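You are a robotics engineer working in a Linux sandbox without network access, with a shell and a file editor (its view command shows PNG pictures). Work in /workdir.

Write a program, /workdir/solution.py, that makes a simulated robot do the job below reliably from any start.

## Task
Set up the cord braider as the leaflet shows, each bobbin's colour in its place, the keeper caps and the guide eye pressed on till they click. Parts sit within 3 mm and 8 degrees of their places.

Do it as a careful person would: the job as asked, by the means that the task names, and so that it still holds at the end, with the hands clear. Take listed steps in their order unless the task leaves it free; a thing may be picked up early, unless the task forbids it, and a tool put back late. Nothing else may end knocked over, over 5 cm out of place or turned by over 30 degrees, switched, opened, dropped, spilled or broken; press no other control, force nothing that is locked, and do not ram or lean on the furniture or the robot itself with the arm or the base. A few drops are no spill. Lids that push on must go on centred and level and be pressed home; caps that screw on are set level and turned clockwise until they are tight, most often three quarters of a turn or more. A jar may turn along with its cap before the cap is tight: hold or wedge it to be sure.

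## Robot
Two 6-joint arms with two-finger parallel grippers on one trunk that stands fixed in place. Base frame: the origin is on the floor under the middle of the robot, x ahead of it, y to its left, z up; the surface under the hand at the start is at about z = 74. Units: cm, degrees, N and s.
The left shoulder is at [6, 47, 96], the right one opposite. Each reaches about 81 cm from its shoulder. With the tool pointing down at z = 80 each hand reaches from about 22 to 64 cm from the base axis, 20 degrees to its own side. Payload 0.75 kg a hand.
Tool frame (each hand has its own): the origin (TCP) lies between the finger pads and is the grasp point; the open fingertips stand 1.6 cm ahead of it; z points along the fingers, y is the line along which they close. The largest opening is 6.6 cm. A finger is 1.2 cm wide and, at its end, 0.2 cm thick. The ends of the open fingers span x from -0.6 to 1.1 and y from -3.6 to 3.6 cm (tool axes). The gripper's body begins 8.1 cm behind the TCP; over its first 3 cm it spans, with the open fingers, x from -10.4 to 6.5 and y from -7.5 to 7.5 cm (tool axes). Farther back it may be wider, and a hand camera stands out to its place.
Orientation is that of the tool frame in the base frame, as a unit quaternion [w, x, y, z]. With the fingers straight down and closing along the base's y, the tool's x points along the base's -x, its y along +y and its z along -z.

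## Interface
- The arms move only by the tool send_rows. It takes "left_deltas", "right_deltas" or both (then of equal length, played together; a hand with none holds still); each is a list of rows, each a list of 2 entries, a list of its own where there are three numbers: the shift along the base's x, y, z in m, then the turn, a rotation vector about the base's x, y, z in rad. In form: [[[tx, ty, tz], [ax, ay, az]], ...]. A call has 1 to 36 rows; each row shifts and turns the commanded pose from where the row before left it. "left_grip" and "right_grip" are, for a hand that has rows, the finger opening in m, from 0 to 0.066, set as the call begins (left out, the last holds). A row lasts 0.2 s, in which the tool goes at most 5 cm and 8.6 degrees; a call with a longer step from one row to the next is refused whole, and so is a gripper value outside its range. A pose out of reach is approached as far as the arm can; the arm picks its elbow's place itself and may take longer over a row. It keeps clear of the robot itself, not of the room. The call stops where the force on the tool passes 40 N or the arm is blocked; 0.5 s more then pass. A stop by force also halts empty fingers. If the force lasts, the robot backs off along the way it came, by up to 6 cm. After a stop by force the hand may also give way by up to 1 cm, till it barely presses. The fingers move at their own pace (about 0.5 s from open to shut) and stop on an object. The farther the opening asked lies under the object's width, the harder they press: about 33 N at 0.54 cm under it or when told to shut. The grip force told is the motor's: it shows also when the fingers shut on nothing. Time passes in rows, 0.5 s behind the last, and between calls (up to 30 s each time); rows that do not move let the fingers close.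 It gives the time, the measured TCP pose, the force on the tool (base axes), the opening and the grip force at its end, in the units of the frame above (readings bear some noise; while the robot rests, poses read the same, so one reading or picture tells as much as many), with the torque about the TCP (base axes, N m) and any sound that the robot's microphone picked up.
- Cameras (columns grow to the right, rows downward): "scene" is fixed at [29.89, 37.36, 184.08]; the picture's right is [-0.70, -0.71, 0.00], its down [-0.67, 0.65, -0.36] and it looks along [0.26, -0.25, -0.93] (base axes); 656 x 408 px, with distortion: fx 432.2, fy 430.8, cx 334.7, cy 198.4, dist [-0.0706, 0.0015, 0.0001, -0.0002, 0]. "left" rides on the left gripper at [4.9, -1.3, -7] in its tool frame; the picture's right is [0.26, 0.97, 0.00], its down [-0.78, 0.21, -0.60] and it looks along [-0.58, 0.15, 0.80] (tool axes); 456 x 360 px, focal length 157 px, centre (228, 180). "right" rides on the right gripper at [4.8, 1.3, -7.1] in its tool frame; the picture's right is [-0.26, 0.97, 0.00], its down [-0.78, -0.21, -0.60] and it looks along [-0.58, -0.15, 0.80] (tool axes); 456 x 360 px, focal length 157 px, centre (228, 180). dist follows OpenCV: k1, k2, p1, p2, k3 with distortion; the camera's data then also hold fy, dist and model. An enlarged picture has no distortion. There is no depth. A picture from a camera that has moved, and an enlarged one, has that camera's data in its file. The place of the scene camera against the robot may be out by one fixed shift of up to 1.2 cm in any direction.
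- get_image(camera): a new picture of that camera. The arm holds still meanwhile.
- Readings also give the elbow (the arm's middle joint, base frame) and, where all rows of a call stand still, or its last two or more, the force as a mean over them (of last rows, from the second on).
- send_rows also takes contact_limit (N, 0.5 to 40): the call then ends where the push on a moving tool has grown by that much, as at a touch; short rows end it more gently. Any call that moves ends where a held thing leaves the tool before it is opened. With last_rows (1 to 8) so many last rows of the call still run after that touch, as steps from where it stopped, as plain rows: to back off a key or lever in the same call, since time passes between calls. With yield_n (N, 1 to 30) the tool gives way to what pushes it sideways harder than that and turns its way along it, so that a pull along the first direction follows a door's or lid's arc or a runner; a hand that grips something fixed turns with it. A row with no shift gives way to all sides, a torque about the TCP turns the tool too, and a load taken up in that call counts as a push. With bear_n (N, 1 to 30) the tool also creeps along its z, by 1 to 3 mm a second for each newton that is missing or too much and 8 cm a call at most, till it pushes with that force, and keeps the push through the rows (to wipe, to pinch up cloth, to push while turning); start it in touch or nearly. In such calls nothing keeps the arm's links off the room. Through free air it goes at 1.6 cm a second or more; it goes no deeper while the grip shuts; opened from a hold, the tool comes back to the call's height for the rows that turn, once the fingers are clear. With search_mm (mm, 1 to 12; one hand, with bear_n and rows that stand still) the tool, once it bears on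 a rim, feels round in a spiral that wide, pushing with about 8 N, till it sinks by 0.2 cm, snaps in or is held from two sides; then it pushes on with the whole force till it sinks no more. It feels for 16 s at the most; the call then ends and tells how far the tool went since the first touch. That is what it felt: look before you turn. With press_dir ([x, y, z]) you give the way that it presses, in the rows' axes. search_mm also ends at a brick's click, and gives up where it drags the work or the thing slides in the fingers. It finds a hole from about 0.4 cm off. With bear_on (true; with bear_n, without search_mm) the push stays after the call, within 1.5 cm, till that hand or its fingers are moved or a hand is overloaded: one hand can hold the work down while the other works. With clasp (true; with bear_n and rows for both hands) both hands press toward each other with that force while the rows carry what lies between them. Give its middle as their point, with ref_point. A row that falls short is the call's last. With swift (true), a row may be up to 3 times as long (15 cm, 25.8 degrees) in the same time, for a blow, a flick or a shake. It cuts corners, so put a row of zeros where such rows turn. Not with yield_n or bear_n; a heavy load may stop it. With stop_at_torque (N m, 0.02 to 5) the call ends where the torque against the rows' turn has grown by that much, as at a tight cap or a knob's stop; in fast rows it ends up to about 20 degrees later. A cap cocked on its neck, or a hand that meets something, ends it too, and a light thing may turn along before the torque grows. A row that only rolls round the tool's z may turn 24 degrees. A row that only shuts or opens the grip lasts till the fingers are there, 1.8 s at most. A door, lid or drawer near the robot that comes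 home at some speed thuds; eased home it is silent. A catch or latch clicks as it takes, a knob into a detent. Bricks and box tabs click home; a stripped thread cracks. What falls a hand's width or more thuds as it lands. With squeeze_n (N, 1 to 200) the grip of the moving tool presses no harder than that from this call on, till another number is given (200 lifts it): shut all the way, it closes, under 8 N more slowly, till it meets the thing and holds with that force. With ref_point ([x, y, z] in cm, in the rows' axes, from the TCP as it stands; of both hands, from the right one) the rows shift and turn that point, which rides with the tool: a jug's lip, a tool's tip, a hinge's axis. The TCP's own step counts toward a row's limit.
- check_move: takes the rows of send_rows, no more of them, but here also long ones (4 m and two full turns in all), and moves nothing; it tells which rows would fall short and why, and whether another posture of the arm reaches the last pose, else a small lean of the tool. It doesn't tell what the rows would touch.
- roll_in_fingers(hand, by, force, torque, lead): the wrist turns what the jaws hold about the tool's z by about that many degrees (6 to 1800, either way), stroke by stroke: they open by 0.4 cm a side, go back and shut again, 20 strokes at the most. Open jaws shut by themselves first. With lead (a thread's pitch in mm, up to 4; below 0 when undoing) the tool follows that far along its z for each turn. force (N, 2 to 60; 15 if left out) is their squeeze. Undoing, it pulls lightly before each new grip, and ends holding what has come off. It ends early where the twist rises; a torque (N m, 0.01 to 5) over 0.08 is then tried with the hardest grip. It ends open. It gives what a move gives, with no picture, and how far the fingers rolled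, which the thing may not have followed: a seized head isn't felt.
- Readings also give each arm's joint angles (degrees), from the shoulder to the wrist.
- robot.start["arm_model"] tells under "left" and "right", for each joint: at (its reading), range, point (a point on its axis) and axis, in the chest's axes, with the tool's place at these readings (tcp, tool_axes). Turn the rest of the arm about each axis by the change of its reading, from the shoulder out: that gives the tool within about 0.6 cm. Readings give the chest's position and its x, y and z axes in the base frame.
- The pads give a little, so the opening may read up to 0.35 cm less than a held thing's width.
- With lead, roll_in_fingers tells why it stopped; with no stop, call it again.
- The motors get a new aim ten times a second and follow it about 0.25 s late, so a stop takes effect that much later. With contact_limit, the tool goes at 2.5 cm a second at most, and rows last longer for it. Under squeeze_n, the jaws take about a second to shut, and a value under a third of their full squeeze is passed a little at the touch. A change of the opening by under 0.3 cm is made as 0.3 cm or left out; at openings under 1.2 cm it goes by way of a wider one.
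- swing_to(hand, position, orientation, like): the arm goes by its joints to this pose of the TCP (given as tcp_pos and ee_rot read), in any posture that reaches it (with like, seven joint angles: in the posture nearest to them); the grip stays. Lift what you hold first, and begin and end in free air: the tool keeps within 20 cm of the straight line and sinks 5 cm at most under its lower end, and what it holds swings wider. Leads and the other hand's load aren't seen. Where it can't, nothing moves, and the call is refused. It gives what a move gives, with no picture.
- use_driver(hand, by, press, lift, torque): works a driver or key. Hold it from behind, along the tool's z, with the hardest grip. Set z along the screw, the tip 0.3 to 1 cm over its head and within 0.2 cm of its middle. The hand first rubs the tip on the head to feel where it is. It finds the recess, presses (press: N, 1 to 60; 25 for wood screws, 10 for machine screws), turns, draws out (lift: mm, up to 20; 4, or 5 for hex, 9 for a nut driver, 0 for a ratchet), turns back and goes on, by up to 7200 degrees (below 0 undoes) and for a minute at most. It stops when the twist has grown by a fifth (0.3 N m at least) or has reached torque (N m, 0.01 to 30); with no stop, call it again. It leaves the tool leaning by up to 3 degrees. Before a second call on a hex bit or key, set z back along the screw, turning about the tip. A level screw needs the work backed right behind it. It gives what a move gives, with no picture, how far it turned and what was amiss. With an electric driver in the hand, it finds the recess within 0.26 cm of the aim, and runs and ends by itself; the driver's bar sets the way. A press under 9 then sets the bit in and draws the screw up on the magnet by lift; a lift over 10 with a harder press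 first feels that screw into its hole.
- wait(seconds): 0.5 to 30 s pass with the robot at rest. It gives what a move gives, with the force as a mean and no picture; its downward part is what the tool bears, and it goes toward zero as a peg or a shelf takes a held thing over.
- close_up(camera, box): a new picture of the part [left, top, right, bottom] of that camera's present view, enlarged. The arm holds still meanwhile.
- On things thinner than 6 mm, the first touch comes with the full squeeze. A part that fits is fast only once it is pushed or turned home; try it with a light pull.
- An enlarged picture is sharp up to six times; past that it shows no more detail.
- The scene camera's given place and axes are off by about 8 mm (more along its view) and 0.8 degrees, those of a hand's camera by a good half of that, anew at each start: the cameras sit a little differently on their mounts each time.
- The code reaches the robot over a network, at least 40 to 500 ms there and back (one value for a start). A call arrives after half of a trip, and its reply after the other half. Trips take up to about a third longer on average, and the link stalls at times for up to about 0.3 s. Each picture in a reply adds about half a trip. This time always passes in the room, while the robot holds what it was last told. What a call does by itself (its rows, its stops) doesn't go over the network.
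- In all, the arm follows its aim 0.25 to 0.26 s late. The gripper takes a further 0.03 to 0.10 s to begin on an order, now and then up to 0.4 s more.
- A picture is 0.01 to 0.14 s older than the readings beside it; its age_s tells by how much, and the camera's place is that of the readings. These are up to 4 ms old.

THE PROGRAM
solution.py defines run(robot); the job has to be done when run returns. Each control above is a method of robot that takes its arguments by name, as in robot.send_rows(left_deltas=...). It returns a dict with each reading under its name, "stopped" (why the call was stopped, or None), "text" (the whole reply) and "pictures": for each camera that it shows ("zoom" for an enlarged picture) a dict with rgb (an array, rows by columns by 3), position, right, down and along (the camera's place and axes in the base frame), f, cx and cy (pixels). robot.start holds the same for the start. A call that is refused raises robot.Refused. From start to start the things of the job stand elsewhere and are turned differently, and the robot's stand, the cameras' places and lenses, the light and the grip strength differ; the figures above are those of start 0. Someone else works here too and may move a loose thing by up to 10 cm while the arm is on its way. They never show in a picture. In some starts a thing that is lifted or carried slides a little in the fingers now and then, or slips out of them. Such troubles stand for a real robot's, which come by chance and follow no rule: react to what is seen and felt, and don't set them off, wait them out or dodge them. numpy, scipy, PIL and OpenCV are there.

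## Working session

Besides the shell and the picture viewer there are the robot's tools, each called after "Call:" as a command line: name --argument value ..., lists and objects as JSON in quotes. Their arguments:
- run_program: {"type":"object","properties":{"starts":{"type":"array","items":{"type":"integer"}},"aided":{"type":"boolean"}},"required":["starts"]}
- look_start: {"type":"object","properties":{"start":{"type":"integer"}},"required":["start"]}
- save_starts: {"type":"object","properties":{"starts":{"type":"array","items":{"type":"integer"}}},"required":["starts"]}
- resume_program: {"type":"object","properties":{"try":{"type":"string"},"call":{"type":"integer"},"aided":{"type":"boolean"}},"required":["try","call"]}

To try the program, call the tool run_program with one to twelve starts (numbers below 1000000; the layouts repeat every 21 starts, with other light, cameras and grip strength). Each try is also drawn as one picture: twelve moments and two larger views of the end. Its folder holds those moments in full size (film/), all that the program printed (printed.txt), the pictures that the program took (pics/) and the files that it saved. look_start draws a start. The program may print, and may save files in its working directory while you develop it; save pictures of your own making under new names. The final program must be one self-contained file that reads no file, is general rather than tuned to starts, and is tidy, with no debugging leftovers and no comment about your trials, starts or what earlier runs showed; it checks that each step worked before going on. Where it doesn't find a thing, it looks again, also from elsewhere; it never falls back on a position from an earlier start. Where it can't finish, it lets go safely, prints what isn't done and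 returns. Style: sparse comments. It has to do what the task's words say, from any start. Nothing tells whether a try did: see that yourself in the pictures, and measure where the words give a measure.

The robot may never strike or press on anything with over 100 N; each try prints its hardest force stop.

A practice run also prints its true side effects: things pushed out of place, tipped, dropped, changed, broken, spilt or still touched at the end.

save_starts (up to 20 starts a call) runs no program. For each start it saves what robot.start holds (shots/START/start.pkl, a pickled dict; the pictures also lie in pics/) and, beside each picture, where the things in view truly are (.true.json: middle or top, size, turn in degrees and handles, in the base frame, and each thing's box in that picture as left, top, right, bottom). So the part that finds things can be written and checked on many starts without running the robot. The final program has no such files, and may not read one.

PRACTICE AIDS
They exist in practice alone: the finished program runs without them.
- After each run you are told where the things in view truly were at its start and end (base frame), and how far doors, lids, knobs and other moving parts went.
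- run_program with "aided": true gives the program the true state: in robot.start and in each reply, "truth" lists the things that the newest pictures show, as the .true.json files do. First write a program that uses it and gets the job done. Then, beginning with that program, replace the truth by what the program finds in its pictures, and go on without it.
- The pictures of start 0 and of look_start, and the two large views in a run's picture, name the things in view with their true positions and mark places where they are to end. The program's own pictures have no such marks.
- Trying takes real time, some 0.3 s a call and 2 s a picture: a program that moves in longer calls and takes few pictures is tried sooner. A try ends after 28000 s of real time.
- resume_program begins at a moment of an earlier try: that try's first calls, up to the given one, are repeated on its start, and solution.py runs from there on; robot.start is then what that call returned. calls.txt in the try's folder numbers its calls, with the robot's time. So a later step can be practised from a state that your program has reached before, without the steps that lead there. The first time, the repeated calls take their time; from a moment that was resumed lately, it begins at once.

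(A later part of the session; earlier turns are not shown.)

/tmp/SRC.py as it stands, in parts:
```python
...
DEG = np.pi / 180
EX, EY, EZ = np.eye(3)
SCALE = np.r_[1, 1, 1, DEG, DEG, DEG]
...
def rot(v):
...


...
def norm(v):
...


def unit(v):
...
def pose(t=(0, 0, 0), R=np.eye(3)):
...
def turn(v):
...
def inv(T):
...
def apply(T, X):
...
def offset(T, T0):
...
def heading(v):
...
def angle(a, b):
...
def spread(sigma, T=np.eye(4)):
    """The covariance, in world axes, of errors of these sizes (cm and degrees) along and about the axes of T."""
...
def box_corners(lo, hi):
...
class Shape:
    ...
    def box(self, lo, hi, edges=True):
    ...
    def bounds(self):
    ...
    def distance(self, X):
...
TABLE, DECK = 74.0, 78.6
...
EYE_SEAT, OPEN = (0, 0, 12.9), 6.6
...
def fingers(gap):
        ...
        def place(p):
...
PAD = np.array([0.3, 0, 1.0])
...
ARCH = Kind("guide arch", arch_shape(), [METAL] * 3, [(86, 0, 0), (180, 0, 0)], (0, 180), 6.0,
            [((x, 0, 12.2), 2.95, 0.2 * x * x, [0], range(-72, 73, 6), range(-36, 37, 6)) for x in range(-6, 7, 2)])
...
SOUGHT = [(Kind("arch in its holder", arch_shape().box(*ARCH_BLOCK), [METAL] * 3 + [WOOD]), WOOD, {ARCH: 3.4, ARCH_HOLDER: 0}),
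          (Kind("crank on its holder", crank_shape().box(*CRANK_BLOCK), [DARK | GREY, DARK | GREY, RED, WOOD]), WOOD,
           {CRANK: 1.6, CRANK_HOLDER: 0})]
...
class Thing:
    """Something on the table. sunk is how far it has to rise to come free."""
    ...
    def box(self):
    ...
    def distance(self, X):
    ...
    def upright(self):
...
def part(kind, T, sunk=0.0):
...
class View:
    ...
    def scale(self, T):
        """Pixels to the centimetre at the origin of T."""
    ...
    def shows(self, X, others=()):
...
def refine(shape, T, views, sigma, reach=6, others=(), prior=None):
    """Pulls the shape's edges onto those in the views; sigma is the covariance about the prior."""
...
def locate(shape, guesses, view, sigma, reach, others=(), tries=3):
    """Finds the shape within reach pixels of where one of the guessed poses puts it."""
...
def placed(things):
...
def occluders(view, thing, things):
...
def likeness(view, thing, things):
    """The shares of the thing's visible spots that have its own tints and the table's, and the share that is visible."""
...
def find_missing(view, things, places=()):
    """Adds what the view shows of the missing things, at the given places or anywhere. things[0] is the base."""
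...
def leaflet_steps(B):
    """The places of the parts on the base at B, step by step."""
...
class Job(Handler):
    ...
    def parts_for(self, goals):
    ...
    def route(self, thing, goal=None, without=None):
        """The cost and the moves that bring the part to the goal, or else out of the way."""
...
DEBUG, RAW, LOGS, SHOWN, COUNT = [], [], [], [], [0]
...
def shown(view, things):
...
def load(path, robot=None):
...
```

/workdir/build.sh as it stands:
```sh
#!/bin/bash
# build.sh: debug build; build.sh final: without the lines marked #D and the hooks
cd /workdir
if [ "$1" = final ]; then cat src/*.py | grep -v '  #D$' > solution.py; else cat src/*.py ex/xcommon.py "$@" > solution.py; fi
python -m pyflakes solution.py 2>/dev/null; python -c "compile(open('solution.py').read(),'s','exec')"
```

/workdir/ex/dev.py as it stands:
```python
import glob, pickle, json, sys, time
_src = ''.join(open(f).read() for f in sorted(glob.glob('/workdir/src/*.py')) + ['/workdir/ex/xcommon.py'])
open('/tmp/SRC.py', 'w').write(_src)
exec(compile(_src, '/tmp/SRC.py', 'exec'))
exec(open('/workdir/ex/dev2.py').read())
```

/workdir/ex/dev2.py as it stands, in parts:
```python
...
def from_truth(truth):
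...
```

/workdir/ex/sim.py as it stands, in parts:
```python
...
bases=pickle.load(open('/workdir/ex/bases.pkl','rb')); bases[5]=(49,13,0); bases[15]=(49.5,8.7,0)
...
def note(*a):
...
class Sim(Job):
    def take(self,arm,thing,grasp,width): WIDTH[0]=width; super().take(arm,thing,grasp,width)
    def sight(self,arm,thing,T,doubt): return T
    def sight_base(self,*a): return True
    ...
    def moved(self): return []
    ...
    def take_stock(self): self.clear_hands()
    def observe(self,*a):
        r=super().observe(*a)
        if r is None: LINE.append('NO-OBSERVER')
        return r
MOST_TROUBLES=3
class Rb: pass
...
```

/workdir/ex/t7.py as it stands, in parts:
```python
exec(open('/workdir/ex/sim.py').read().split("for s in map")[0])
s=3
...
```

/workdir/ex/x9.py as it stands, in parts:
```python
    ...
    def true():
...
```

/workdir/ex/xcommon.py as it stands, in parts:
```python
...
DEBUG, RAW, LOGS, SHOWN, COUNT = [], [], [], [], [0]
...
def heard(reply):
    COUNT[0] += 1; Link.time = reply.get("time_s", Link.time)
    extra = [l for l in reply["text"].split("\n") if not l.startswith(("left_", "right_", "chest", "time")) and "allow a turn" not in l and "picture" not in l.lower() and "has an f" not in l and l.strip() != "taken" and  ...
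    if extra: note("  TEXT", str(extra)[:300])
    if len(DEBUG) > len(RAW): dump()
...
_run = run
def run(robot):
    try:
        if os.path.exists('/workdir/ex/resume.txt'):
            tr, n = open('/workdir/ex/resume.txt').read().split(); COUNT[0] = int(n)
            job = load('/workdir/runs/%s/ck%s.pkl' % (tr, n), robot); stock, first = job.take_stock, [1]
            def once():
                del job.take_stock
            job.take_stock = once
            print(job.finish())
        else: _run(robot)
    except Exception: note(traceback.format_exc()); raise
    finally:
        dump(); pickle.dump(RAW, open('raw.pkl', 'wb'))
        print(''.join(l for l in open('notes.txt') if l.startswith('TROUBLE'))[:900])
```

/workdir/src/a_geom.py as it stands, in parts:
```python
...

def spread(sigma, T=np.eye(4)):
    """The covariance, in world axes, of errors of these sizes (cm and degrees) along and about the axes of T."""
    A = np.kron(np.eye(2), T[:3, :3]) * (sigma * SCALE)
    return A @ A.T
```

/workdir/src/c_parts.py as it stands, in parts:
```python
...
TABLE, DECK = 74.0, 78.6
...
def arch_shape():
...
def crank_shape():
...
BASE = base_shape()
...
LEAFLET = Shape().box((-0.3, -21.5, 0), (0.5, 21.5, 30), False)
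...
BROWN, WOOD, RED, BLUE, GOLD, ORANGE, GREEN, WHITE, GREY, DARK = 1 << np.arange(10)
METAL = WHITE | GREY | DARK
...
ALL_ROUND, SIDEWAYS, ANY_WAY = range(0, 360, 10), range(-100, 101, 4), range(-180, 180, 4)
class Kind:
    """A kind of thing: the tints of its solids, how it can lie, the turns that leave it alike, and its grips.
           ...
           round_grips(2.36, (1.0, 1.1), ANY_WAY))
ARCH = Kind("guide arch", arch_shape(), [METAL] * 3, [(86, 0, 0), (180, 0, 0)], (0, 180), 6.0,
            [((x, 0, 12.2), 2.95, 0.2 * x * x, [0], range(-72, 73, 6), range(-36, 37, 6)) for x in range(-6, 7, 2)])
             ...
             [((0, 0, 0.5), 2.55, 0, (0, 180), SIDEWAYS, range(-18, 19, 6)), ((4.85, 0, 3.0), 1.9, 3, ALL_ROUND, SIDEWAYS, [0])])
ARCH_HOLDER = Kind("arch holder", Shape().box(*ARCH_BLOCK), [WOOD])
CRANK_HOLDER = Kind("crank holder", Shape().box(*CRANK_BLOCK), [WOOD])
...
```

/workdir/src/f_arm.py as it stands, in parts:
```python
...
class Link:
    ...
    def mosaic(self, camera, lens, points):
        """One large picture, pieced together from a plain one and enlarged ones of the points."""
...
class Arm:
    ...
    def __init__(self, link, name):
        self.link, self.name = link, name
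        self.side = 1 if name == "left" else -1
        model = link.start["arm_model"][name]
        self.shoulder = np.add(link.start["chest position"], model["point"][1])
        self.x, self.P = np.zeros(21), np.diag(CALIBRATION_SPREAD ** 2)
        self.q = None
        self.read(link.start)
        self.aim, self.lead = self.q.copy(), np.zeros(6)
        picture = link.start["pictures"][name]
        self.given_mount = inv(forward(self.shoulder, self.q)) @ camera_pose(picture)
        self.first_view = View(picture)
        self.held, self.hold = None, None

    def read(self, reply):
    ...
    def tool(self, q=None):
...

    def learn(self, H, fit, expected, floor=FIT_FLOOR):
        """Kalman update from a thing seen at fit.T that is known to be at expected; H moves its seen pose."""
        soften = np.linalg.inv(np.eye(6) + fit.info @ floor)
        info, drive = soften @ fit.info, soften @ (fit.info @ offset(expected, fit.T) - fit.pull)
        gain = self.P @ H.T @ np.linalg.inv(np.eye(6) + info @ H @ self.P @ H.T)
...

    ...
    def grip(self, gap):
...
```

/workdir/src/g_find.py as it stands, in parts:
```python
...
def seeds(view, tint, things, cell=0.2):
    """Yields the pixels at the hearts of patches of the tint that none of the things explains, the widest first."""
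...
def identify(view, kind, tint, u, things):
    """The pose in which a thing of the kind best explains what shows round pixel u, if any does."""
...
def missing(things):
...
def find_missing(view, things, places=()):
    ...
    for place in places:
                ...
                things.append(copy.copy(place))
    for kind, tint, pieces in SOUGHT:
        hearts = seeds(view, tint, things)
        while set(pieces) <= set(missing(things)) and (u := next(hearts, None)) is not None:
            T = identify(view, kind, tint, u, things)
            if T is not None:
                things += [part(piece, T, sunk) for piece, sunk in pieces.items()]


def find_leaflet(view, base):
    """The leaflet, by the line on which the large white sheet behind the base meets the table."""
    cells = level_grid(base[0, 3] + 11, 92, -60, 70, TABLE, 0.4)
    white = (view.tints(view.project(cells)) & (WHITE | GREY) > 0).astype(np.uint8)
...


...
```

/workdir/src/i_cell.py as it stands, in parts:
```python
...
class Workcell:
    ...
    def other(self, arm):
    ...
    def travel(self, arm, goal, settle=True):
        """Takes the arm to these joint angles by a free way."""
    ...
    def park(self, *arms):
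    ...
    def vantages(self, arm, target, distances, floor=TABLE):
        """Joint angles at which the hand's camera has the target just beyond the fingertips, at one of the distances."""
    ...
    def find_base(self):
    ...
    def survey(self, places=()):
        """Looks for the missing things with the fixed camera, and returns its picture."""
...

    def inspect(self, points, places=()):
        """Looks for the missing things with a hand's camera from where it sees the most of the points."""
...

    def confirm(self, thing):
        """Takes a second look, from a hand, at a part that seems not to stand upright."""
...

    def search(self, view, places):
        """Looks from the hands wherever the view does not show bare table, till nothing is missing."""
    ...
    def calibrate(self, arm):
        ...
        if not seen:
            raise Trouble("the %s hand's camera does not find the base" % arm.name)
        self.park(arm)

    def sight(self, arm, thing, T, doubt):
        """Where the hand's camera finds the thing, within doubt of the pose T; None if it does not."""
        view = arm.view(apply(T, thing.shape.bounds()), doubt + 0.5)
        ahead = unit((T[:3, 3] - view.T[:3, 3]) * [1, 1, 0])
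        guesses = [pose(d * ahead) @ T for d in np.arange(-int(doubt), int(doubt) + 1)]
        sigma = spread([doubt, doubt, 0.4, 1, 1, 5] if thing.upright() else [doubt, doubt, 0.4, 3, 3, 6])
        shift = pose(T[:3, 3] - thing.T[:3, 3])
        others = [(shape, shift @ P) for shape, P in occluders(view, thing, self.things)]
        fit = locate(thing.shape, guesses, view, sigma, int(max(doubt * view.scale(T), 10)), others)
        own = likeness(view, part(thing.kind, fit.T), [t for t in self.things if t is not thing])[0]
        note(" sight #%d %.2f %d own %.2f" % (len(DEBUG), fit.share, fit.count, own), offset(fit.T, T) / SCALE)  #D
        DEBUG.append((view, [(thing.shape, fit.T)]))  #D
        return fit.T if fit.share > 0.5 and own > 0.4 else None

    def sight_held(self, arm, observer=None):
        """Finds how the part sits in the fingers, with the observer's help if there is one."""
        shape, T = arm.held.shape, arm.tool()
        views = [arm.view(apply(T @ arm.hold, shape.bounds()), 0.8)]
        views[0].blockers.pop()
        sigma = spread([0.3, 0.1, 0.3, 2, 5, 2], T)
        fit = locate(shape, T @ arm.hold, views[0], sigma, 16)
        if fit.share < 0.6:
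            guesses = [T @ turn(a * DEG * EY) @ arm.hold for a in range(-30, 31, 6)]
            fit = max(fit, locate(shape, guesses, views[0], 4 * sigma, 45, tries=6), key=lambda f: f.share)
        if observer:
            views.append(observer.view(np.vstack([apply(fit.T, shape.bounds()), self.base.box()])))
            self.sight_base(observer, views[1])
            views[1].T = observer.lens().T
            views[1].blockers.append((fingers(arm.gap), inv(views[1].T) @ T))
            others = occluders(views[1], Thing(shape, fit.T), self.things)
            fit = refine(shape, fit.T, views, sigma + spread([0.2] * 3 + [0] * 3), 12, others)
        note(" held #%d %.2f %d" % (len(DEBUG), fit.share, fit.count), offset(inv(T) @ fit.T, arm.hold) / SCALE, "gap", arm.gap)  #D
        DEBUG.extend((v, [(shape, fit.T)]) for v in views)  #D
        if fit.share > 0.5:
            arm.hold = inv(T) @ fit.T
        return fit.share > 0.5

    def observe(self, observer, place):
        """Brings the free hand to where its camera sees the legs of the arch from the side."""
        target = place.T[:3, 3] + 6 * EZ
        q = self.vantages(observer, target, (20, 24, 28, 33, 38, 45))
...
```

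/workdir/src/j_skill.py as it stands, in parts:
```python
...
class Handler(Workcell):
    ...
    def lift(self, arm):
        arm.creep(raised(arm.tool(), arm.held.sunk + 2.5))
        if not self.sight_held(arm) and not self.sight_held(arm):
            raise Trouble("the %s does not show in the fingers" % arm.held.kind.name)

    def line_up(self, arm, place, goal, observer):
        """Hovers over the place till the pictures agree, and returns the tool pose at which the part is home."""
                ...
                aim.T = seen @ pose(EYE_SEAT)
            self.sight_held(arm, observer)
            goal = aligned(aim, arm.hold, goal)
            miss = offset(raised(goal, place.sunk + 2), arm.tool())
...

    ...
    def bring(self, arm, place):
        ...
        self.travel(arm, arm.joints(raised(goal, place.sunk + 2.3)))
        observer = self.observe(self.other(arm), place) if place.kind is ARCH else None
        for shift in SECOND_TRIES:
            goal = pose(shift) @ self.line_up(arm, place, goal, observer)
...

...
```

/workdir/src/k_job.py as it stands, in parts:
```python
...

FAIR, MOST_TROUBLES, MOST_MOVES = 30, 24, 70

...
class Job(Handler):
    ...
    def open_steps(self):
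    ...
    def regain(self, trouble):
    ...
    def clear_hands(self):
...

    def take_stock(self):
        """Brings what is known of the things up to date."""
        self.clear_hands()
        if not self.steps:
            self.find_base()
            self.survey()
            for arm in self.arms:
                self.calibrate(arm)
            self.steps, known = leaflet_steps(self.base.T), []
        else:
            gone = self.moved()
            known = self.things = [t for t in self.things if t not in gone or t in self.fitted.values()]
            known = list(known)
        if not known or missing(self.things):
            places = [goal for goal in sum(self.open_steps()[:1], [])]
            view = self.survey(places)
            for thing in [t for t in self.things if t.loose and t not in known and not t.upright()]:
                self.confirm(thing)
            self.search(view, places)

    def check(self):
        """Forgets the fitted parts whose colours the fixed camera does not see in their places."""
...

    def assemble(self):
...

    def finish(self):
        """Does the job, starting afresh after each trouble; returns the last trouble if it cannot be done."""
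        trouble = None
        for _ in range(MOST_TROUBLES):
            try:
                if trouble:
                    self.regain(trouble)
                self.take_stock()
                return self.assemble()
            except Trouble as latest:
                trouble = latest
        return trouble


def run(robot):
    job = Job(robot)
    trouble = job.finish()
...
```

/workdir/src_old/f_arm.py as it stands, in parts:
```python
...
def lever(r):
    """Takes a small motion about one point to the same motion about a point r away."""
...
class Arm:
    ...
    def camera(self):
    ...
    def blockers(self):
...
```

```bash
cd /workdir
python - <<'E'
import re
p='/workdir/src/i_cell.py'; s=open(p).read()
old=s[s.index('    def inspect(self'):s.index('    def confirm(self')]
new='''    def look_at(self, arms, points, distances, floor, slope):
        """Brings a hand to where its camera sees the most of the points, best along that downward slope."""
        middle, options = points.mean(0), []
        near = placed(t for t in self.things if t.distance(middle) < 20)
        for arm in arms:
            q = self.vantages(arm, middle, distances, floor)
            for one in q[::len(q) // 50 + 1]:
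                lens = arm.lens(one)
                ray = middle - lens.T[:3, 3]
                worth = lens.shows(points, near).mean() - norm(ray) / 100 - 0.3 * abs(unit(ray)[2] + slope)
                options.append((worth, arm, one))
        _, arm, q = max(options, key=lambda option: option[0], default=[None] * 3)
        if arm:
            self.travel(arm, q)
        return arm

    def inspect(self, points, places=()):
        """Looks for the missing things round the points with a hand's camera."""
        arm = self.look_at(self.arms, points, (22, 27, 33, 42), 91, 1.0)
        if not arm:
            return None
        view = self.link.mosaic(arm.name, arm.lens(), np.vstack([points + d for d in box_corners([-4] * 3, [4] * 3)]))
        find_missing(view, self.things, places)
        shown(view, self.things)  #D
        self.park(arm)
        return view

'''
s=s.replace(old,new)
old=s[s.index('    def sight(self'):]
new='''    def sight(self, arm, thing, T, doubt):
        """Where the hand's camera finds the thing, within doubt of the pose T; None if it does not."""
        view = arm.view(apply(T, thing.shape.bounds()), doubt + 0.5)
        ahead = unit((T[:3, 3] - view.T[:3, 3]) * [1, 1, 0])
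        guesses = [pose(d * ahead) @ T for d in np.arange(-int(doubt), int(doubt) + 1)]
        tilt = 3 if not thing.upright() else 0.05 if thing.kind is ARCH else 1
        shift = pose(T[:3, 3] - thing.T[:3, 3])
        others = [(shape, shift @ P) for shape, P in occluders(view, thing, self.things)]
        sigma = spread([doubt, doubt, 0.4, tilt, tilt, 5])
        fit = locate(thing.shape, guesses, view, sigma, int(max(doubt * view.scale(T), 10)), others)
        own = likeness(view, part(thing.kind, fit.T), [t for t in self.things if t is not thing])[0]
        note(" sight #%d %.2f %d own %.2f" % (len(DEBUG), fit.share, fit.count, own), offset(fit.T, T) / SCALE)  #D
        DEBUG.append((view, [(thing.shape, fit.T)]))  #D
        return fit.T if fit.share > 0.5 and own > 0.4 else None

    def sight_held(self, arm):
        """Finds how the part sits in the fingers. The arch's bar hides its legs, so their tilt is left as it is."""
        shape, T = arm.held.shape, arm.tool()
        view = arm.view(apply(T @ arm.hold, shape.bounds()), 0.8)
        view.blockers.pop()
        tilt = 0.05 if arm.held.kind is ARCH else 2
        sigma = arm.play([0.3, 0.1, 0.3, tilt, 5, tilt])
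        fit = locate(shape, T @ arm.hold, view, sigma, 16)
        if fit.share < 0.6:
            guesses = [T @ turn(a * DEG * EY) @ arm.hold for a in range(-30, 31, 6)]
            fit = max(fit, locate(shape, guesses, view, 4 * sigma, 45, tries=6), key=lambda f: f.share)
        note(" held #%d %.2f %d" % (len(DEBUG), fit.share, fit.count), offset(inv(T) @ fit.T, arm.hold) / SCALE, "gap", arm.gap)  #D
        DEBUG.append((view, [(shape, fit.T)]))  #D
        if fit.share > 0.5:
            arm.hold = inv(T) @ fit.T
        return fit.share > 0.5

    def sight_legs(self, arm, observer):
        """Finds the legs of the held arch with the other hand's camera."""
        self.sight_base(observer)
        arch = Thing(ARCH.shape, arm.tool() @ arm.hold)
        view = observer.view(arch.box(), 1)
        others = occluders(view, arch, self.things) + [(fingers(arm.gap), arm.tool())]
        guesses = [arm.tool() @ turn(a * DEG * EX) @ arm.hold for a in range(-4, 5, 2)]
        sigma = arm.play([0.15, 0.15, 0.15, 2, 0.7, 0.7])
        fit = max((refine(arch.shape, T, [view], sigma, 6, others, arch.T) for T in guesses), key=lambda f: f.share)
        note(" legs #%d %.2f %d" % (len(DEBUG), fit.share, fit.count), offset(fit.T, arch.T) / SCALE)  #D
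        DEBUG.append((view, [(arch.shape, fit.T)]))  #D
        if fit.share > 0.5:
            arm.hold = inv(arm.tool()) @ fit.T


'''
s=s.replace(old,new)
open(p,'w').write(s)

p='/workdir/src/j_skill.py'; s=open(p).read()
s=s.replace('''            self.sight_held(arm, observer)
''','''            self.sight_held(arm)
            if observer:
                self.sight_legs(arm, observer)
''')
s=s.replace('''        observer = self.observe(self.other(arm), place) if place.kind is ARCH else None
''','''        observer = None
        if place.kind is ARCH:
            legs = apply(arm.tool() @ arm.hold, [(x, 0, z) for x in (-9, 9) for z in range(-1, 11)])
            observer = self.look_at([self.other(arm)], legs, (20, 24, 28, 33, 38, 45), TABLE, 0.4)
''')
open(p,'w').write(s)

p='/workdir/src/f_arm.py'; s=open(p).read()
s=s.replace('''    def learn(self, H''','''    def play(self, sigma):
        """The covariance of the held part's pose, for errors of these sizes along and about the axes of the grip."""
        T = self.tool()
        A = lever((T @ self.hold)[:3, 3] - apply(T, PAD))
        return A @ spread(sigma, T) @ A.T

    def learn(self, H''')
open(p,'w').write(s)
p='/workdir/ex/sim.py'; s=open(p).read()
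s=s.replace('''    def observe(self,*a):
        r=super().observe(*a)
''','''    def sight_legs(self,*a): pass
    def look_at(self,*a):
        r=super().look_at(*a)
''')
open(p,'w').write(s)
E
./build.sh; echo "017_start15 523" > ex/resume.txt; sed -n 520,526p runs/017_start15/calls.txt | cut -c1-150
```

```text
520 1019.2 s send_rows
521 1022.4 s send_rows
522 1022.5 s close_up
523 1022.8 s close_up
524 1030.9 s send_rows
525 1032.3 s send_rows
526 1038.2 s send_rows
```

```bash
cd /workdir; python - <<'E'
p='/workdir/src/f_arm.py'; s=open(p).read()
a=s.index('    def play(self'); b=s.index('    def learn(self, H')
s=s[:a]+s[b:]
open(p,'w').write(s)
p='/workdir/src/a_geom.py'; s=open(p).read()
a=s.index('def spread(')
s=s[:a]+'''def spread(sigma, pivot=np.eye(4), T=None):
    """The covariance of the pose T, for errors of these sizes (cm and degrees) along and about the pivot's axes."""
    A = np.kron(np.eye(2), pivot[:3, :3]) * (sigma * SCALE)
    if T is not None:
        A = lever((T - pivot)[:3, 3]) @ A
    return A @ A.T


'''
open(p,'w').write(s)
p='/workdir/src/i_cell.py'; s=open(p).read()
s=s.replace("sigma = arm.play([0.3, 0.1, 0.3, tilt, 5, tilt])","sigma = spread([0.3, 0.1, 0.3, tilt, 5, tilt], T @ pose(PAD), T @ arm.hold)")
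s=s.replace('''        guesses = [arm.tool() @ turn(a * DEG * EX) @ arm.hold for a in range(-4, 5, 2)]
        sigma = arm.play([0.15, 0.15, 0.15, 2, 0.7, 0.7])
''','''        bar = arch.T @ pose(EYE_SEAT)
        guesses = [bar @ turn(a * DEG * EX) @ inv(pose(EYE_SEAT)) for a in range(-4, 5, 2)]
        sigma = spread([0.15, 0.15, 0.15, 2, 0.7, 0.7], bar, arch.T)
''')
open(p,'w').write(s)
E
./build.sh
```

```text
(no output)
```

Call:
resume_program --try "017_start15" --call 523

```text
start 15: the program ran to its end; ended at 1708 s after 314 calls; force stops 0; side effects: none; picture: runs/018_start15/film.png
truly, at the start (base frame, cm): bobbin carrier middle [62.9, 14.7, 78.7], turned 149.0 degrees; red cord bobbin middle [62.7, -9.8, 76.6], turned 74.0 degrees; bobbin carrier middle [71.6, 39.8, 78.7], turned -168.0 degrees; gold cord bobbin middle [32.8, -41.6, 76.6], turned -91.0 degrees; bobbin carrier middle [33.5, 26.9, 78.7], turned -55.0 degrees; red cord bobbin middle [37.0, 0.9, 76.6], turned 83.0 degrees; bobbin carrier middle [40.8, 47.1, 78.7], turned -95.0 degrees; blue cord bobbin middle [50.4, -20.0, 76.6], turned 155.0 degrees; guide arch middle [58.9, 36.9, 81.4], turned -87.0 degrees; hand crank middle [63.0, -23.9, 78.5], turned -89.0 degrees; keeper cap middle [51.2, -28.7, 74.7], turned -111.0 degrees; keeper cap middle [45.2, -31.9, 74.7], turned 60.0 degrees; keeper cap middle [39.7, -24.2, 74.7], turned 78.0 degrees; keeper cap middle [46.2, -44.2, 74.7], turned -117.0 degrees; ceramic guide eye middle [42.3, -17.3, 74.9], turned -159.0 degrees; crank holder middle [63.0, -22.8, 75.8], turned -89.0 degrees
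truly, at the end (base frame, cm): bobbin carrier middle [53.3, 11.4, 81.8], turned 138.0 degrees; red cord bobbin middle [53.2, 2.5, 82.8], turned 63.0 degrees; bobbin carrier middle [53.3, 2.6, 81.8], turned 131.0 degrees; gold cord bobbin middle [44.5, 2.5, 82.8], turned -101.0 degrees; bobbin carrier middle [44.5, 2.6, 81.8], turned -14.0 degrees; red cord bobbin middle [44.4, 11.4, 82.8], turned 34.0 degrees; bobbin carrier middle [44.5, 11.4, 81.8], turned -25.0 degrees; blue cord bobbin middle [53.2, 11.5, 82.8], turned 167.0 degrees; guide arch middle [59.3, 37.0, 81.5], turned -88.0 degrees; hand crank middle [63.0, -23.9, 78.5], turned -89.0 degrees; keeper cap middle [53.3, 2.6, 86.2], turned -145.0 degrees; keeper cap middle [44.5, 11.4, 86.2], turned 128.0 degrees; keeper cap middle [44.5, 2.6, 86.2], turned 138.0 degrees; keeper cap middle [53.3, 11.4, 86.2], turned -1.0 degrees; ceramic guide eye middle [42.3, -17.3, 74.9], turned -159.0 degrees
no hand can bring the guide arch to its place
TROUBLE the guide arch slipped out of the fingers t 1055.4
TROUBLE the guide arch is not to be found t 1190.4
TROUBLE the guide arch is not to be found t 1321.9
TROUBLE the guide arch is not to be found t 1457.2
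TROUBLE the guide arch is not to be found t 1581.8
TROUBLE no hand can bring the guide arch to its place t 1674.9
TROUBLE no hand can bring the guide arch to its place t 1674.9
TROUBLE no hand can bring the guide arch to its place t 1674.9
TROUBLE no hand can bring the guide arch to its place t 1674.9
TROUBLE no hand can bring the guide arch to its place t 1674.9
TROUBLE no hand can bring the guide arch to its place t 1674.9
TROUBLE no hand can bring the guide arch to its place t 1674.9
TROUBLE no hand can bring the guide arch to its place t 1674.9
TROUBLE no hand can bring the guide arch to its place t 1674.9
TROUBLE no hand can bring the guide arch to its place t 1674.9
TROUBLE
```

```bash
cd /workdir/runs/018_start15; head -30 notes.txt | cut -c1-250; grep -n "105[0-9]\.\|104[0-9]\." calls.txt | head -20;  python ../../mont.py /workdir/m.png 3 0.8 dbg00[0-5].jpg
```

```text
CK 523
cost 6.6
left guide arch [57.58 36.73 74.52] -> [47.87  6.83 78.7 ] lean 14 t 0
 sight #0 1.00 229 own 0.95 [ 0.18 -0.08  0.25 -0.   -0.01  0.29]
    go [-0.06 -0.02  0.23  0.19  0.34  0.11]
 sight #1 0.95 232 own 1.00 [-0.01  0.05  0.05  0.   -0.01  0.1 ]
    go [ 0.19 -0.07 -0.24 -0.06 -0.24  0.03]
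    go [-0.06 -0.1  -0.1  -0.13  0.27 -0.07]
 sight #2 0.88 238 own 0.99 [ 0.01  0.03  0.    0.01 -0.01 -0.  ]
    go [ 0.1   0.09  0.11 -0.15 -0.26 -0.  ]
    go [-0.13  0.03  0.03 -0.04  0.4  -0.05]
 at grasp [ 0.13 -0.03 -0.03  0.04 -0.4   0.05]
 gap 2.85 2.95
  TEXT ['stopped in row 11 (left hand): the held thing left the tool; the commanded pose is now the measured one']
TROUBLE the guide arch slipped out of the fingers t 1055.4
LOOK 0 missing ['guide arch'] tipped [] t 1061.1
LOOK 1 missing ['guide arch'] tipped [] t 1089.7
LOOK 2 missing ['guide arch'] tipped [] t 1105.8
LOOK 3 missing ['guide arch'] tipped [] t 1120.1
LOOK 4 missing ['guide arch'] tipped [] t 1144.1
LOOK 5 missing ['guide arch'] tipped [] t 1155.8
LOOK 6 missing ['guide arch'] tipped [] t 1168.3
LOOK 7 missing ['guide arch'] tipped [] t 1182.4
CK 599
TROUBLE the guide arch is not to be found t 1190.4
LOOK 8 missing ['guide arch'] tipped [] t 1190.4
LOOK 9 missing ['guide arch'] tipped [] t 1220.5
LOOK 10 missing ['guide arch'] tipped [] t 1238.7
LOOK 11 missing ['guide arch'] tipped [] t 1252.8
LOOK 12 missing ['guide arch'] tipped [] t 1276.3
529:529 1042.2 s send_rows
530:530 1042.3 s close_up
531:531 1045.0 s send_rows
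532:532 1046.5 s send_rows
533:533 1046.6 s close_up
534:534 1049.3 s send_rows
535:535 1050.7 s send_rows
536:536 1052.1 s send_rows
537:537 1055.4 s send_rows
538:538 1057.0 s send_rows
```

View /workdir/runs/018_start15/film.png

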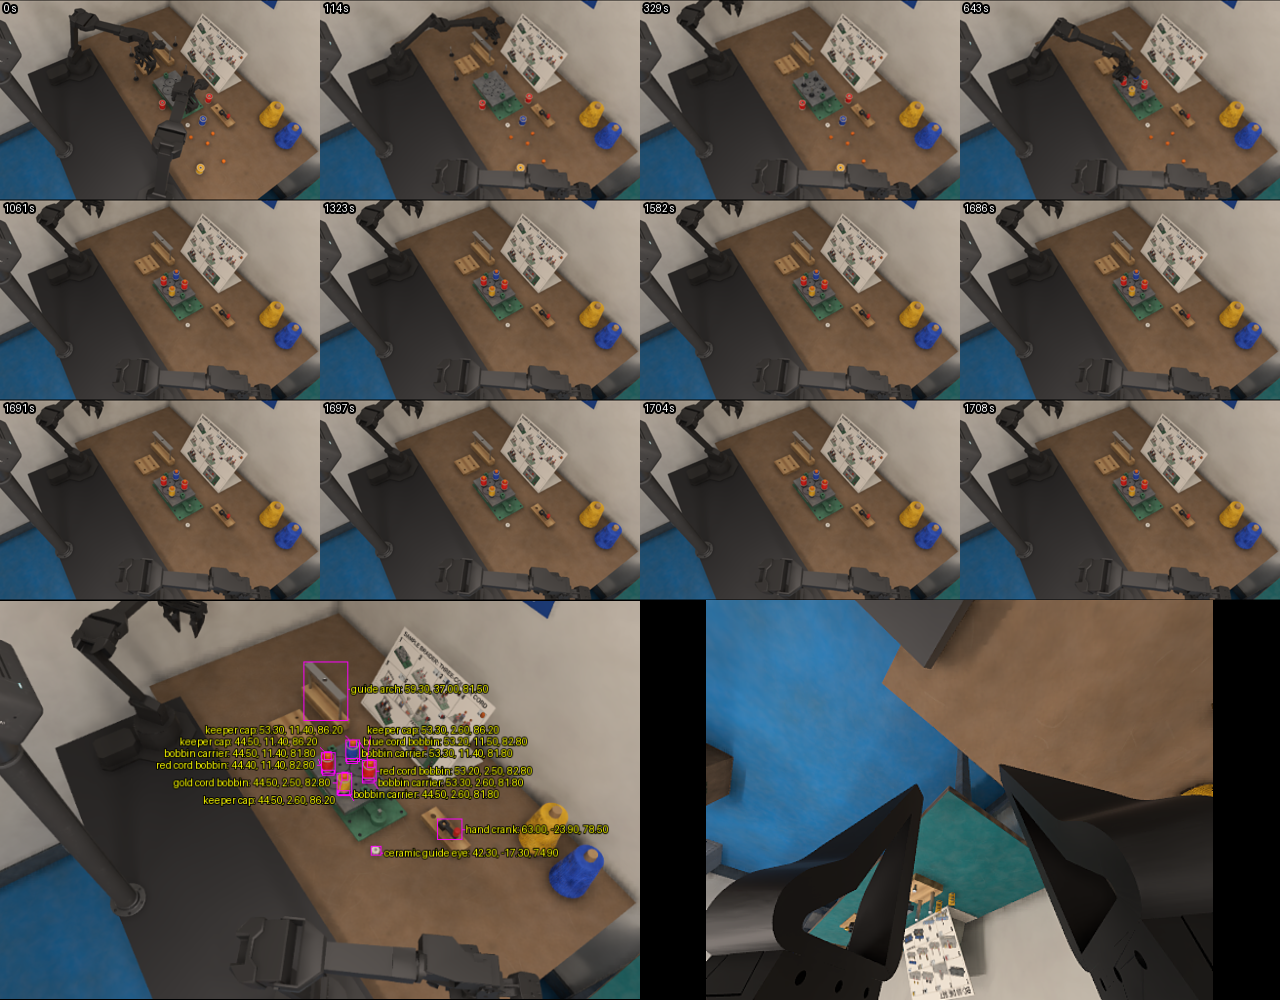

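```bash
cd /workdir; python - <<'E'
p='/workdir/src/c_parts.py'; s=open(p).read()
a=s.index('ARCH = Kind('); b=s.index('ARCH_HOLDER = ')
s=s[:a]+'''# The arch's bar is taken flat by its sides, or else across its diagonal, where the squeeze does not twist it.
ARCH = Kind("guide arch", arch_shape(), [METAL] * 3, [(86, 0, 0), (180, 0, 0)], (0, 180), 6.0,
            [((x, 0, z), 2.95, 0.2 * x * x + cost, [0], range(-72, 73, 6), cants) for x in range(-6, 7, 2)
             for z, cost, cants in ((11.7, 0, [0]), (12.0, 3, (-28, -23, 23, 28)))])
CRANK = Kind("crank", crank_shape(), [DARK | GREY, DARK | GREY, RED], [(0, 16, 0), (90, 0, 0), (-90, 0, 0)], (0,), 5.2,
             [((0, 0, 0.4), 2.45, 0, (0, 180), SIDEWAYS, [0]), ((4.85, 0, 2.7), 1.9, 3, ALL_ROUND, SIDEWAYS, [0])])
'''+s[b:]
open(p,'w').write(s)
E
cat > ex/t9.py <<'E'
# routes of the last three steps only
exec(open('/workdir/ex/sim.py').read().split("for s in map")[0])
def setup(s):
    r=Rb(); r.start=pickle.load(open(f'/workdir/shots/{s}/start.pkl','rb')); job=Sim(r)
    B=pose((*bases[s][:2],DECK)); job.base=Thing(BASE,B); truth={}
    for f in glob.glob(f'/workdir/shots/{s}/pics/*.true.json'):
        for t in json.load(open(f))['things']: truth[t['name'],*t['centre']]=t
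    job.things=[job.base,Thing(LEAFLET,pose((B[0,3]+21,B[1,3]-4.5,TABLE),rot(EY*25*DEG)))]+from_truth(truth.values())
    job.steps=leaflet_steps(B); return job
if __name__=='__main__':
  for s in map(int,sys.argv[1:]):
    job=setup(s); out=[]
    for i,goals in enumerate(job.steps):
        parts=job.parts_for(goals)
        if i in (3,5) and parts:
            c,t,moves=job.route(parts[0],goals[0]); k=t.kind
            out.append('%s at %s yaw %.0f cost %.1f '%(k.name,t.T[:2,3].round(),heading(t.T[:3,0])/DEG,c)+' '.join('%s[x%.0f lean%.0f cant%.0f]'%(a.name[0],apply(k.grasps[g],PAD)[0],angle(k.grasps[g][:3,2],-EZ)/DEG,np.arcsin(k.grasps[g][2,1])/DEG) for a,_,g,p in moves))
        job.things=[t for t in job.things if t not in parts]+goals
        for g in goals: job.fitted[g]=g
    print(s,job.base.T[:2,3].round(),' | '.join(out),flush=True)
E
time python ex/t9.py $(seq 0 19)
```

```text
0 [54. 16.] guide arch at [66. 48.] yaw -105 cost 9.4 l[x0 lean30 cant0] | crank at [ 66. -15.] yaw -92 cost 18.1 r[x5 lean36 cant0]
1 [54.  8.] guide arch at [67. 32.] yaw -74 cost 10.0 l[x0 lean30 cant0] | crank at [ 58. -25.] yaw -69 cost 11.0 r[x0 lean32 cant0]
2 [50. -2.] guide arch at [62. 27.] yaw -108 cost 20.6 l[x0 lean29 cant23] | crank at [ 57. -33.] yaw -94 cost 10.9 r[x0 lean32 cant0]
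3 [50.  2.] guide arch at [58. 32.] yaw -92 cost 9.3 l[x0 lean30 cant0] | crank at [ 55. -33.] yaw -97 cost 10.9 r[x0 lean32 cant0]
4 [49.  3.] guide arch at [57. 28.] yaw -93 cost 7.9 l[x0 lean24 cant0] | crank at [ 53. -29.] yaw -100 cost 10.9 r[x0 lean32 cant0]
5 [49. 13.] guide arch at [62. 37.] yaw -93 cost 5.4 l[x0 lean0 cant0] | crank at [64. -6.] yaw -99 cost 15.3 r[x5 lean28 cant0]
6 [49.  7.] guide arch at [62. 38.] yaw -67 cost 6.7 l[x0 lean18 cant0] | crank at [ 63. -27.] yaw -105 cost 11.1 r[x0 lean32 cant0]
7 [50. 11.] guide arch at [58. 42.] yaw -91 cost 5.6 l[x0 lean6 cant0] | crank at [ 55. -20.] yaw -87 cost 11.0 r[x0 lean32 cant0]
8 [50.  4.] guide arch at [60. 27.] yaw -112 cost 13.1 l[x2 lean36 cant0] | crank at [ 55. -30.] yaw -106 cost 11.0 r[x0 lean32 cant0]
9 [48. 14.] guide arch at [58. 36.] yaw -104 cost 5.4 l[x0 lean0 cant0] | crank at [ 59. -18.] yaw -103 cost 11.1 r[x0 lean32 cant0]
10 [49. -7.] guide arch at [60. 13.] yaw -75 cost 16.0 l[x0 lean48 cant0] | crank at [ 63. -40.] yaw -71 cost 12.2 r[x5 lean0 cant0]
11 [52.  0.] guide arch at [61. 33.] yaw -97 cost 11.4 l[x0 lean36 cant0] | crank at [ 55. -26.] yaw -91 cost 11.0 r[x0 lean32 cant0]
12 [49. 22.] guide arch at [62. 44.] yaw -76 cost 5.3 l[x0 lean0 cant0] | crank at [ 59. -10.] yaw -105 cost 13.8 r[x5 lean24 cant0]
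13 [49.  2.] guide arch at [64. 33.] yaw -78 cost 7.8 l[x0 lean24 cant0] | crank at [ 58. -29.] yaw -90 cost 10.9 r[x0 lean32 cant0]
14 [48.  3.] guide arch at [59. 30.] yaw -73 cost 7.7 l[x0 lean24 cant0] | crank at [ 54. -26.] yaw -78 cost 10.8 r[x0 lean32 cant0]
15 [50.  9.] guide arch at [59. 37.] yaw -87 cost 6.0 l[x0 lean12 cant0] | crank at [ 63. -22.] yaw -89 cost 12.7 r[x0 lean32 cant0]
16 [49.  1.] guide arch at [61. 30.] yaw -97 cost 9.3 l[x0 lean30 cant0] | crank at [ 59. -34.] yaw -77 cost 10.8 r[x0 lean32 cant0]
17 [54.  7.] guide arch at [62. 34.] yaw -89 cost 9.7 l[x0 lean30 cant0] | crank at [ 63. -24.] yaw -90 cost 11.1 r[x0 lean32 cant0]
18 [49. -6.] guide arch at [62. 20.] yaw -116 cost 22.1 l[x0 lean33 cant-23] | crank at [ 56. -42.] yaw -117 cost 11.0 r[x0 lean32 cant0]
19 [53.  2.] guide arch at [56. 34.] yaw -91 cost 11.2 l[x0 lean36 cant0] | crank at [ 62. -33.] yaw -57 cost 12.6 r[x5 lean4 cant0]
real	0m15.258s
user	0m14.918s
sys	0m0.481s
```

```bash
cd /workdir; python - <<'E'
p='/workdir/src/g_find.py'; s=open(p).read()
s=s.replace('''    for kind, tint, pieces in SOUGHT:
        hearts''','''    for kind, tint, pieces in SOUGHT:
        if len(pieces) > 1 and next(iter(pieces)) in missing(things):
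            holders = [t for t in things if t.kind in pieces]
            things[:] = [t for t in things if t not in holders]
        hearts''') if False else s
old=s[s.index('    for kind, tint, pieces in SOUGHT:'):s.index('def find_leaflet')]
new='''    for kind, tint, pieces in SOUGHT:
        rest = [t for t in things if len(pieces) == 1 or t.kind not in pieces]
        hearts = seeds(view, tint, rest)
        while next(iter(pieces)) in missing(things) and (u := next(hearts, None)) is not None:
            T = identify(view, kind, tint, u, rest)
            if T is not None:
                rest += [part(piece, T, sunk) for piece, sunk in pieces.items()]
                things[:] = rest


'''
s=s.replace(old,new)
open(p,'w').write(s)

p='/workdir/src/k_job.py'; s=open(p).read()
old=s[s.index('    def take_stock(self)'):s.index('    def check(self)')]
new='''    def take_stock(self):
        """Brings what is known of the things up to date."""
        self.clear_hands()
        if self.base is None:
            self.find_base()
            self.steps = leaflet_steps(self.base.T)
        gone = [t for t in self.moved() if t not in self.fitted.values()]
        self.things = [t for t in self.things if t not in gone]
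        known, places = list(self.things), sum(self.open_steps()[:1], [])
        view = self.survey(places) if missing(self.things) else None
        for arm in self.arms:
            if not arm.calibrated:
                self.calibrate(arm)
        for thing in [t for t in self.things if t.loose and t not in known and not t.upright()]:
            self.confirm(thing)
        if missing(self.things):
            self.search(view, places)

'''
s=s.replace(old,new)
old=s[s.index('    def finish(self)'):s.index('def run(robot)')]
new='''    def finish(self):
        """Does the job, starting afresh after each trouble; returns the last trouble if it cannot be done."""
        trouble, stuck_at = None, []
        while stuck_at.count(len(self.fitted)) < PATIENCE:
            try:
                if trouble:
                    self.regain(trouble)
                self.take_stock()
                return self.assemble()
            except Trouble as latest:
                trouble = latest
                stuck_at.append(len(self.fitted))
        return trouble


'''
s=s.replace(old,new).replace("FAIR, MOST_TROUBLES, MOST_MOVES = 30, 24, 70","FAIR, PATIENCE, MOST_MOVES = 30, 6, 70")
open(p,'w').write(s)
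p='/workdir/src/i_cell.py'; s=open(p).read()
s=s.replace('''does not find the base" % arm.name)
        self.park(arm)''','''does not find the base" % arm.name)
        arm.calibrated = True
        self.park(arm)''')
open(p,'w').write(s)
p='/workdir/src/f_arm.py'; s=open(p).read()
s=s.replace("self.held, self.hold = None, None","self.held, self.hold, self.calibrated = None, None, False")
open(p,'w').write(s)
p='/workdir/ex/sim.py'; s=open(p).read()
s=s.replace("MOST_TROUBLES=3","PATIENCE=3")
open(p,'w').write(s)
p='/workdir/ex/xcommon.py'; s=open(p).read()
s=s.replace("            def once():","            for a in job.arms: a.calibrated = True\n            def once():")
s=s.replace('''if extra: note("  TEXT", str(extra)[:300])''','''if extra: note("  TEXT", str(extra)[:300], 'F', reply.get('left_contact_force'), reply.get('right_contact_force'), 'call', COUNT[0])''')
s=s.replace("[:900])","[:600])")
open(p,'w').write(s)
E
./build.sh
```

```text
(no output)
```

Call:
resume_program --try "017_start15" --call 523

```text
start 15: the program ran to its end; ended at 1309 s after 158 calls; force stops 0; side effects: none; picture: runs/019_start15/film.png
truly, at the start (base frame, cm): bobbin carrier middle [62.9, 14.7, 78.7], turned 149.0 degrees; red cord bobbin middle [62.7, -9.8, 76.6], turned 74.0 degrees; bobbin carrier middle [71.6, 39.8, 78.7], turned -168.0 degrees; gold cord bobbin middle [32.8, -41.6, 76.6], turned -91.0 degrees; bobbin carrier middle [33.5, 26.9, 78.7], turned -55.0 degrees; red cord bobbin middle [37.0, 0.9, 76.6], turned 83.0 degrees; bobbin carrier middle [40.8, 47.1, 78.7], turned -95.0 degrees; blue cord bobbin middle [50.4, -20.0, 76.6], turned 155.0 degrees; guide arch middle [58.9, 36.9, 81.4], turned -87.0 degrees; hand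 crank middle [63.0, -23.9, 78.5], turned -89.0 degrees; keeper cap middle [51.2, -28.7, 74.7], turned -111.0 degrees; keeper cap middle [45.2, -31.9, 74.7], turned 60.0 degrees; keeper cap middle [39.7, -24.2, 74.7], turned 78.0 degrees; keeper cap middle [46.2, -44.2, 74.7], turned -117.0 degrees; ceramic guide eye middle [42.3, -17.3, 74.9], turned -159.0 degrees; crank holder middle [63.0, -22.8, 75.8], turned -89.0 degrees
truly, at the end (base frame, cm): bobbin carrier middle [53.3, 11.4, 81.8], turned 138.0 degrees; red cord bobbin middle [53.2, 2.5, 82.8], turned 63.0 degrees; bobbin carrier middle [53.3, 2.6, 81.8], turned 131.0 degrees; gold cord bobbin middle [44.5, 2.5, 82.8], turned -101.0 degrees; bobbin carrier middle [44.5, 2.6, 81.8], turned -14.0 degrees; red cord bobbin middle [44.4, 11.4, 82.8], turned 34.0 degrees; bobbin carrier middle [44.5, 11.4, 81.8], turned -25.0 degrees; blue cord bobbin middle [53.2, 11.5, 82.8], turned 167.0 degrees; guide arch middle [48.9, 7.0, 85.5], turned -90.0 degrees; hand crank middle [46.5, -9.4, 80.4], turned 180.0 degrees; keeper cap middle [53.3, 2.6, 86.2], turned -145.0 degrees; keeper cap middle [44.5, 11.4, 86.2], turned 128.0 degrees; keeper cap middle [44.5, 2.6, 86.2], turned 138.0 degrees; keeper cap middle [53.3, 11.4, 86.2], turned -1.0 degrees; ceramic guide eye middle [48.9, 7.0, 92.4], turned -109.0 degrees
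None
```

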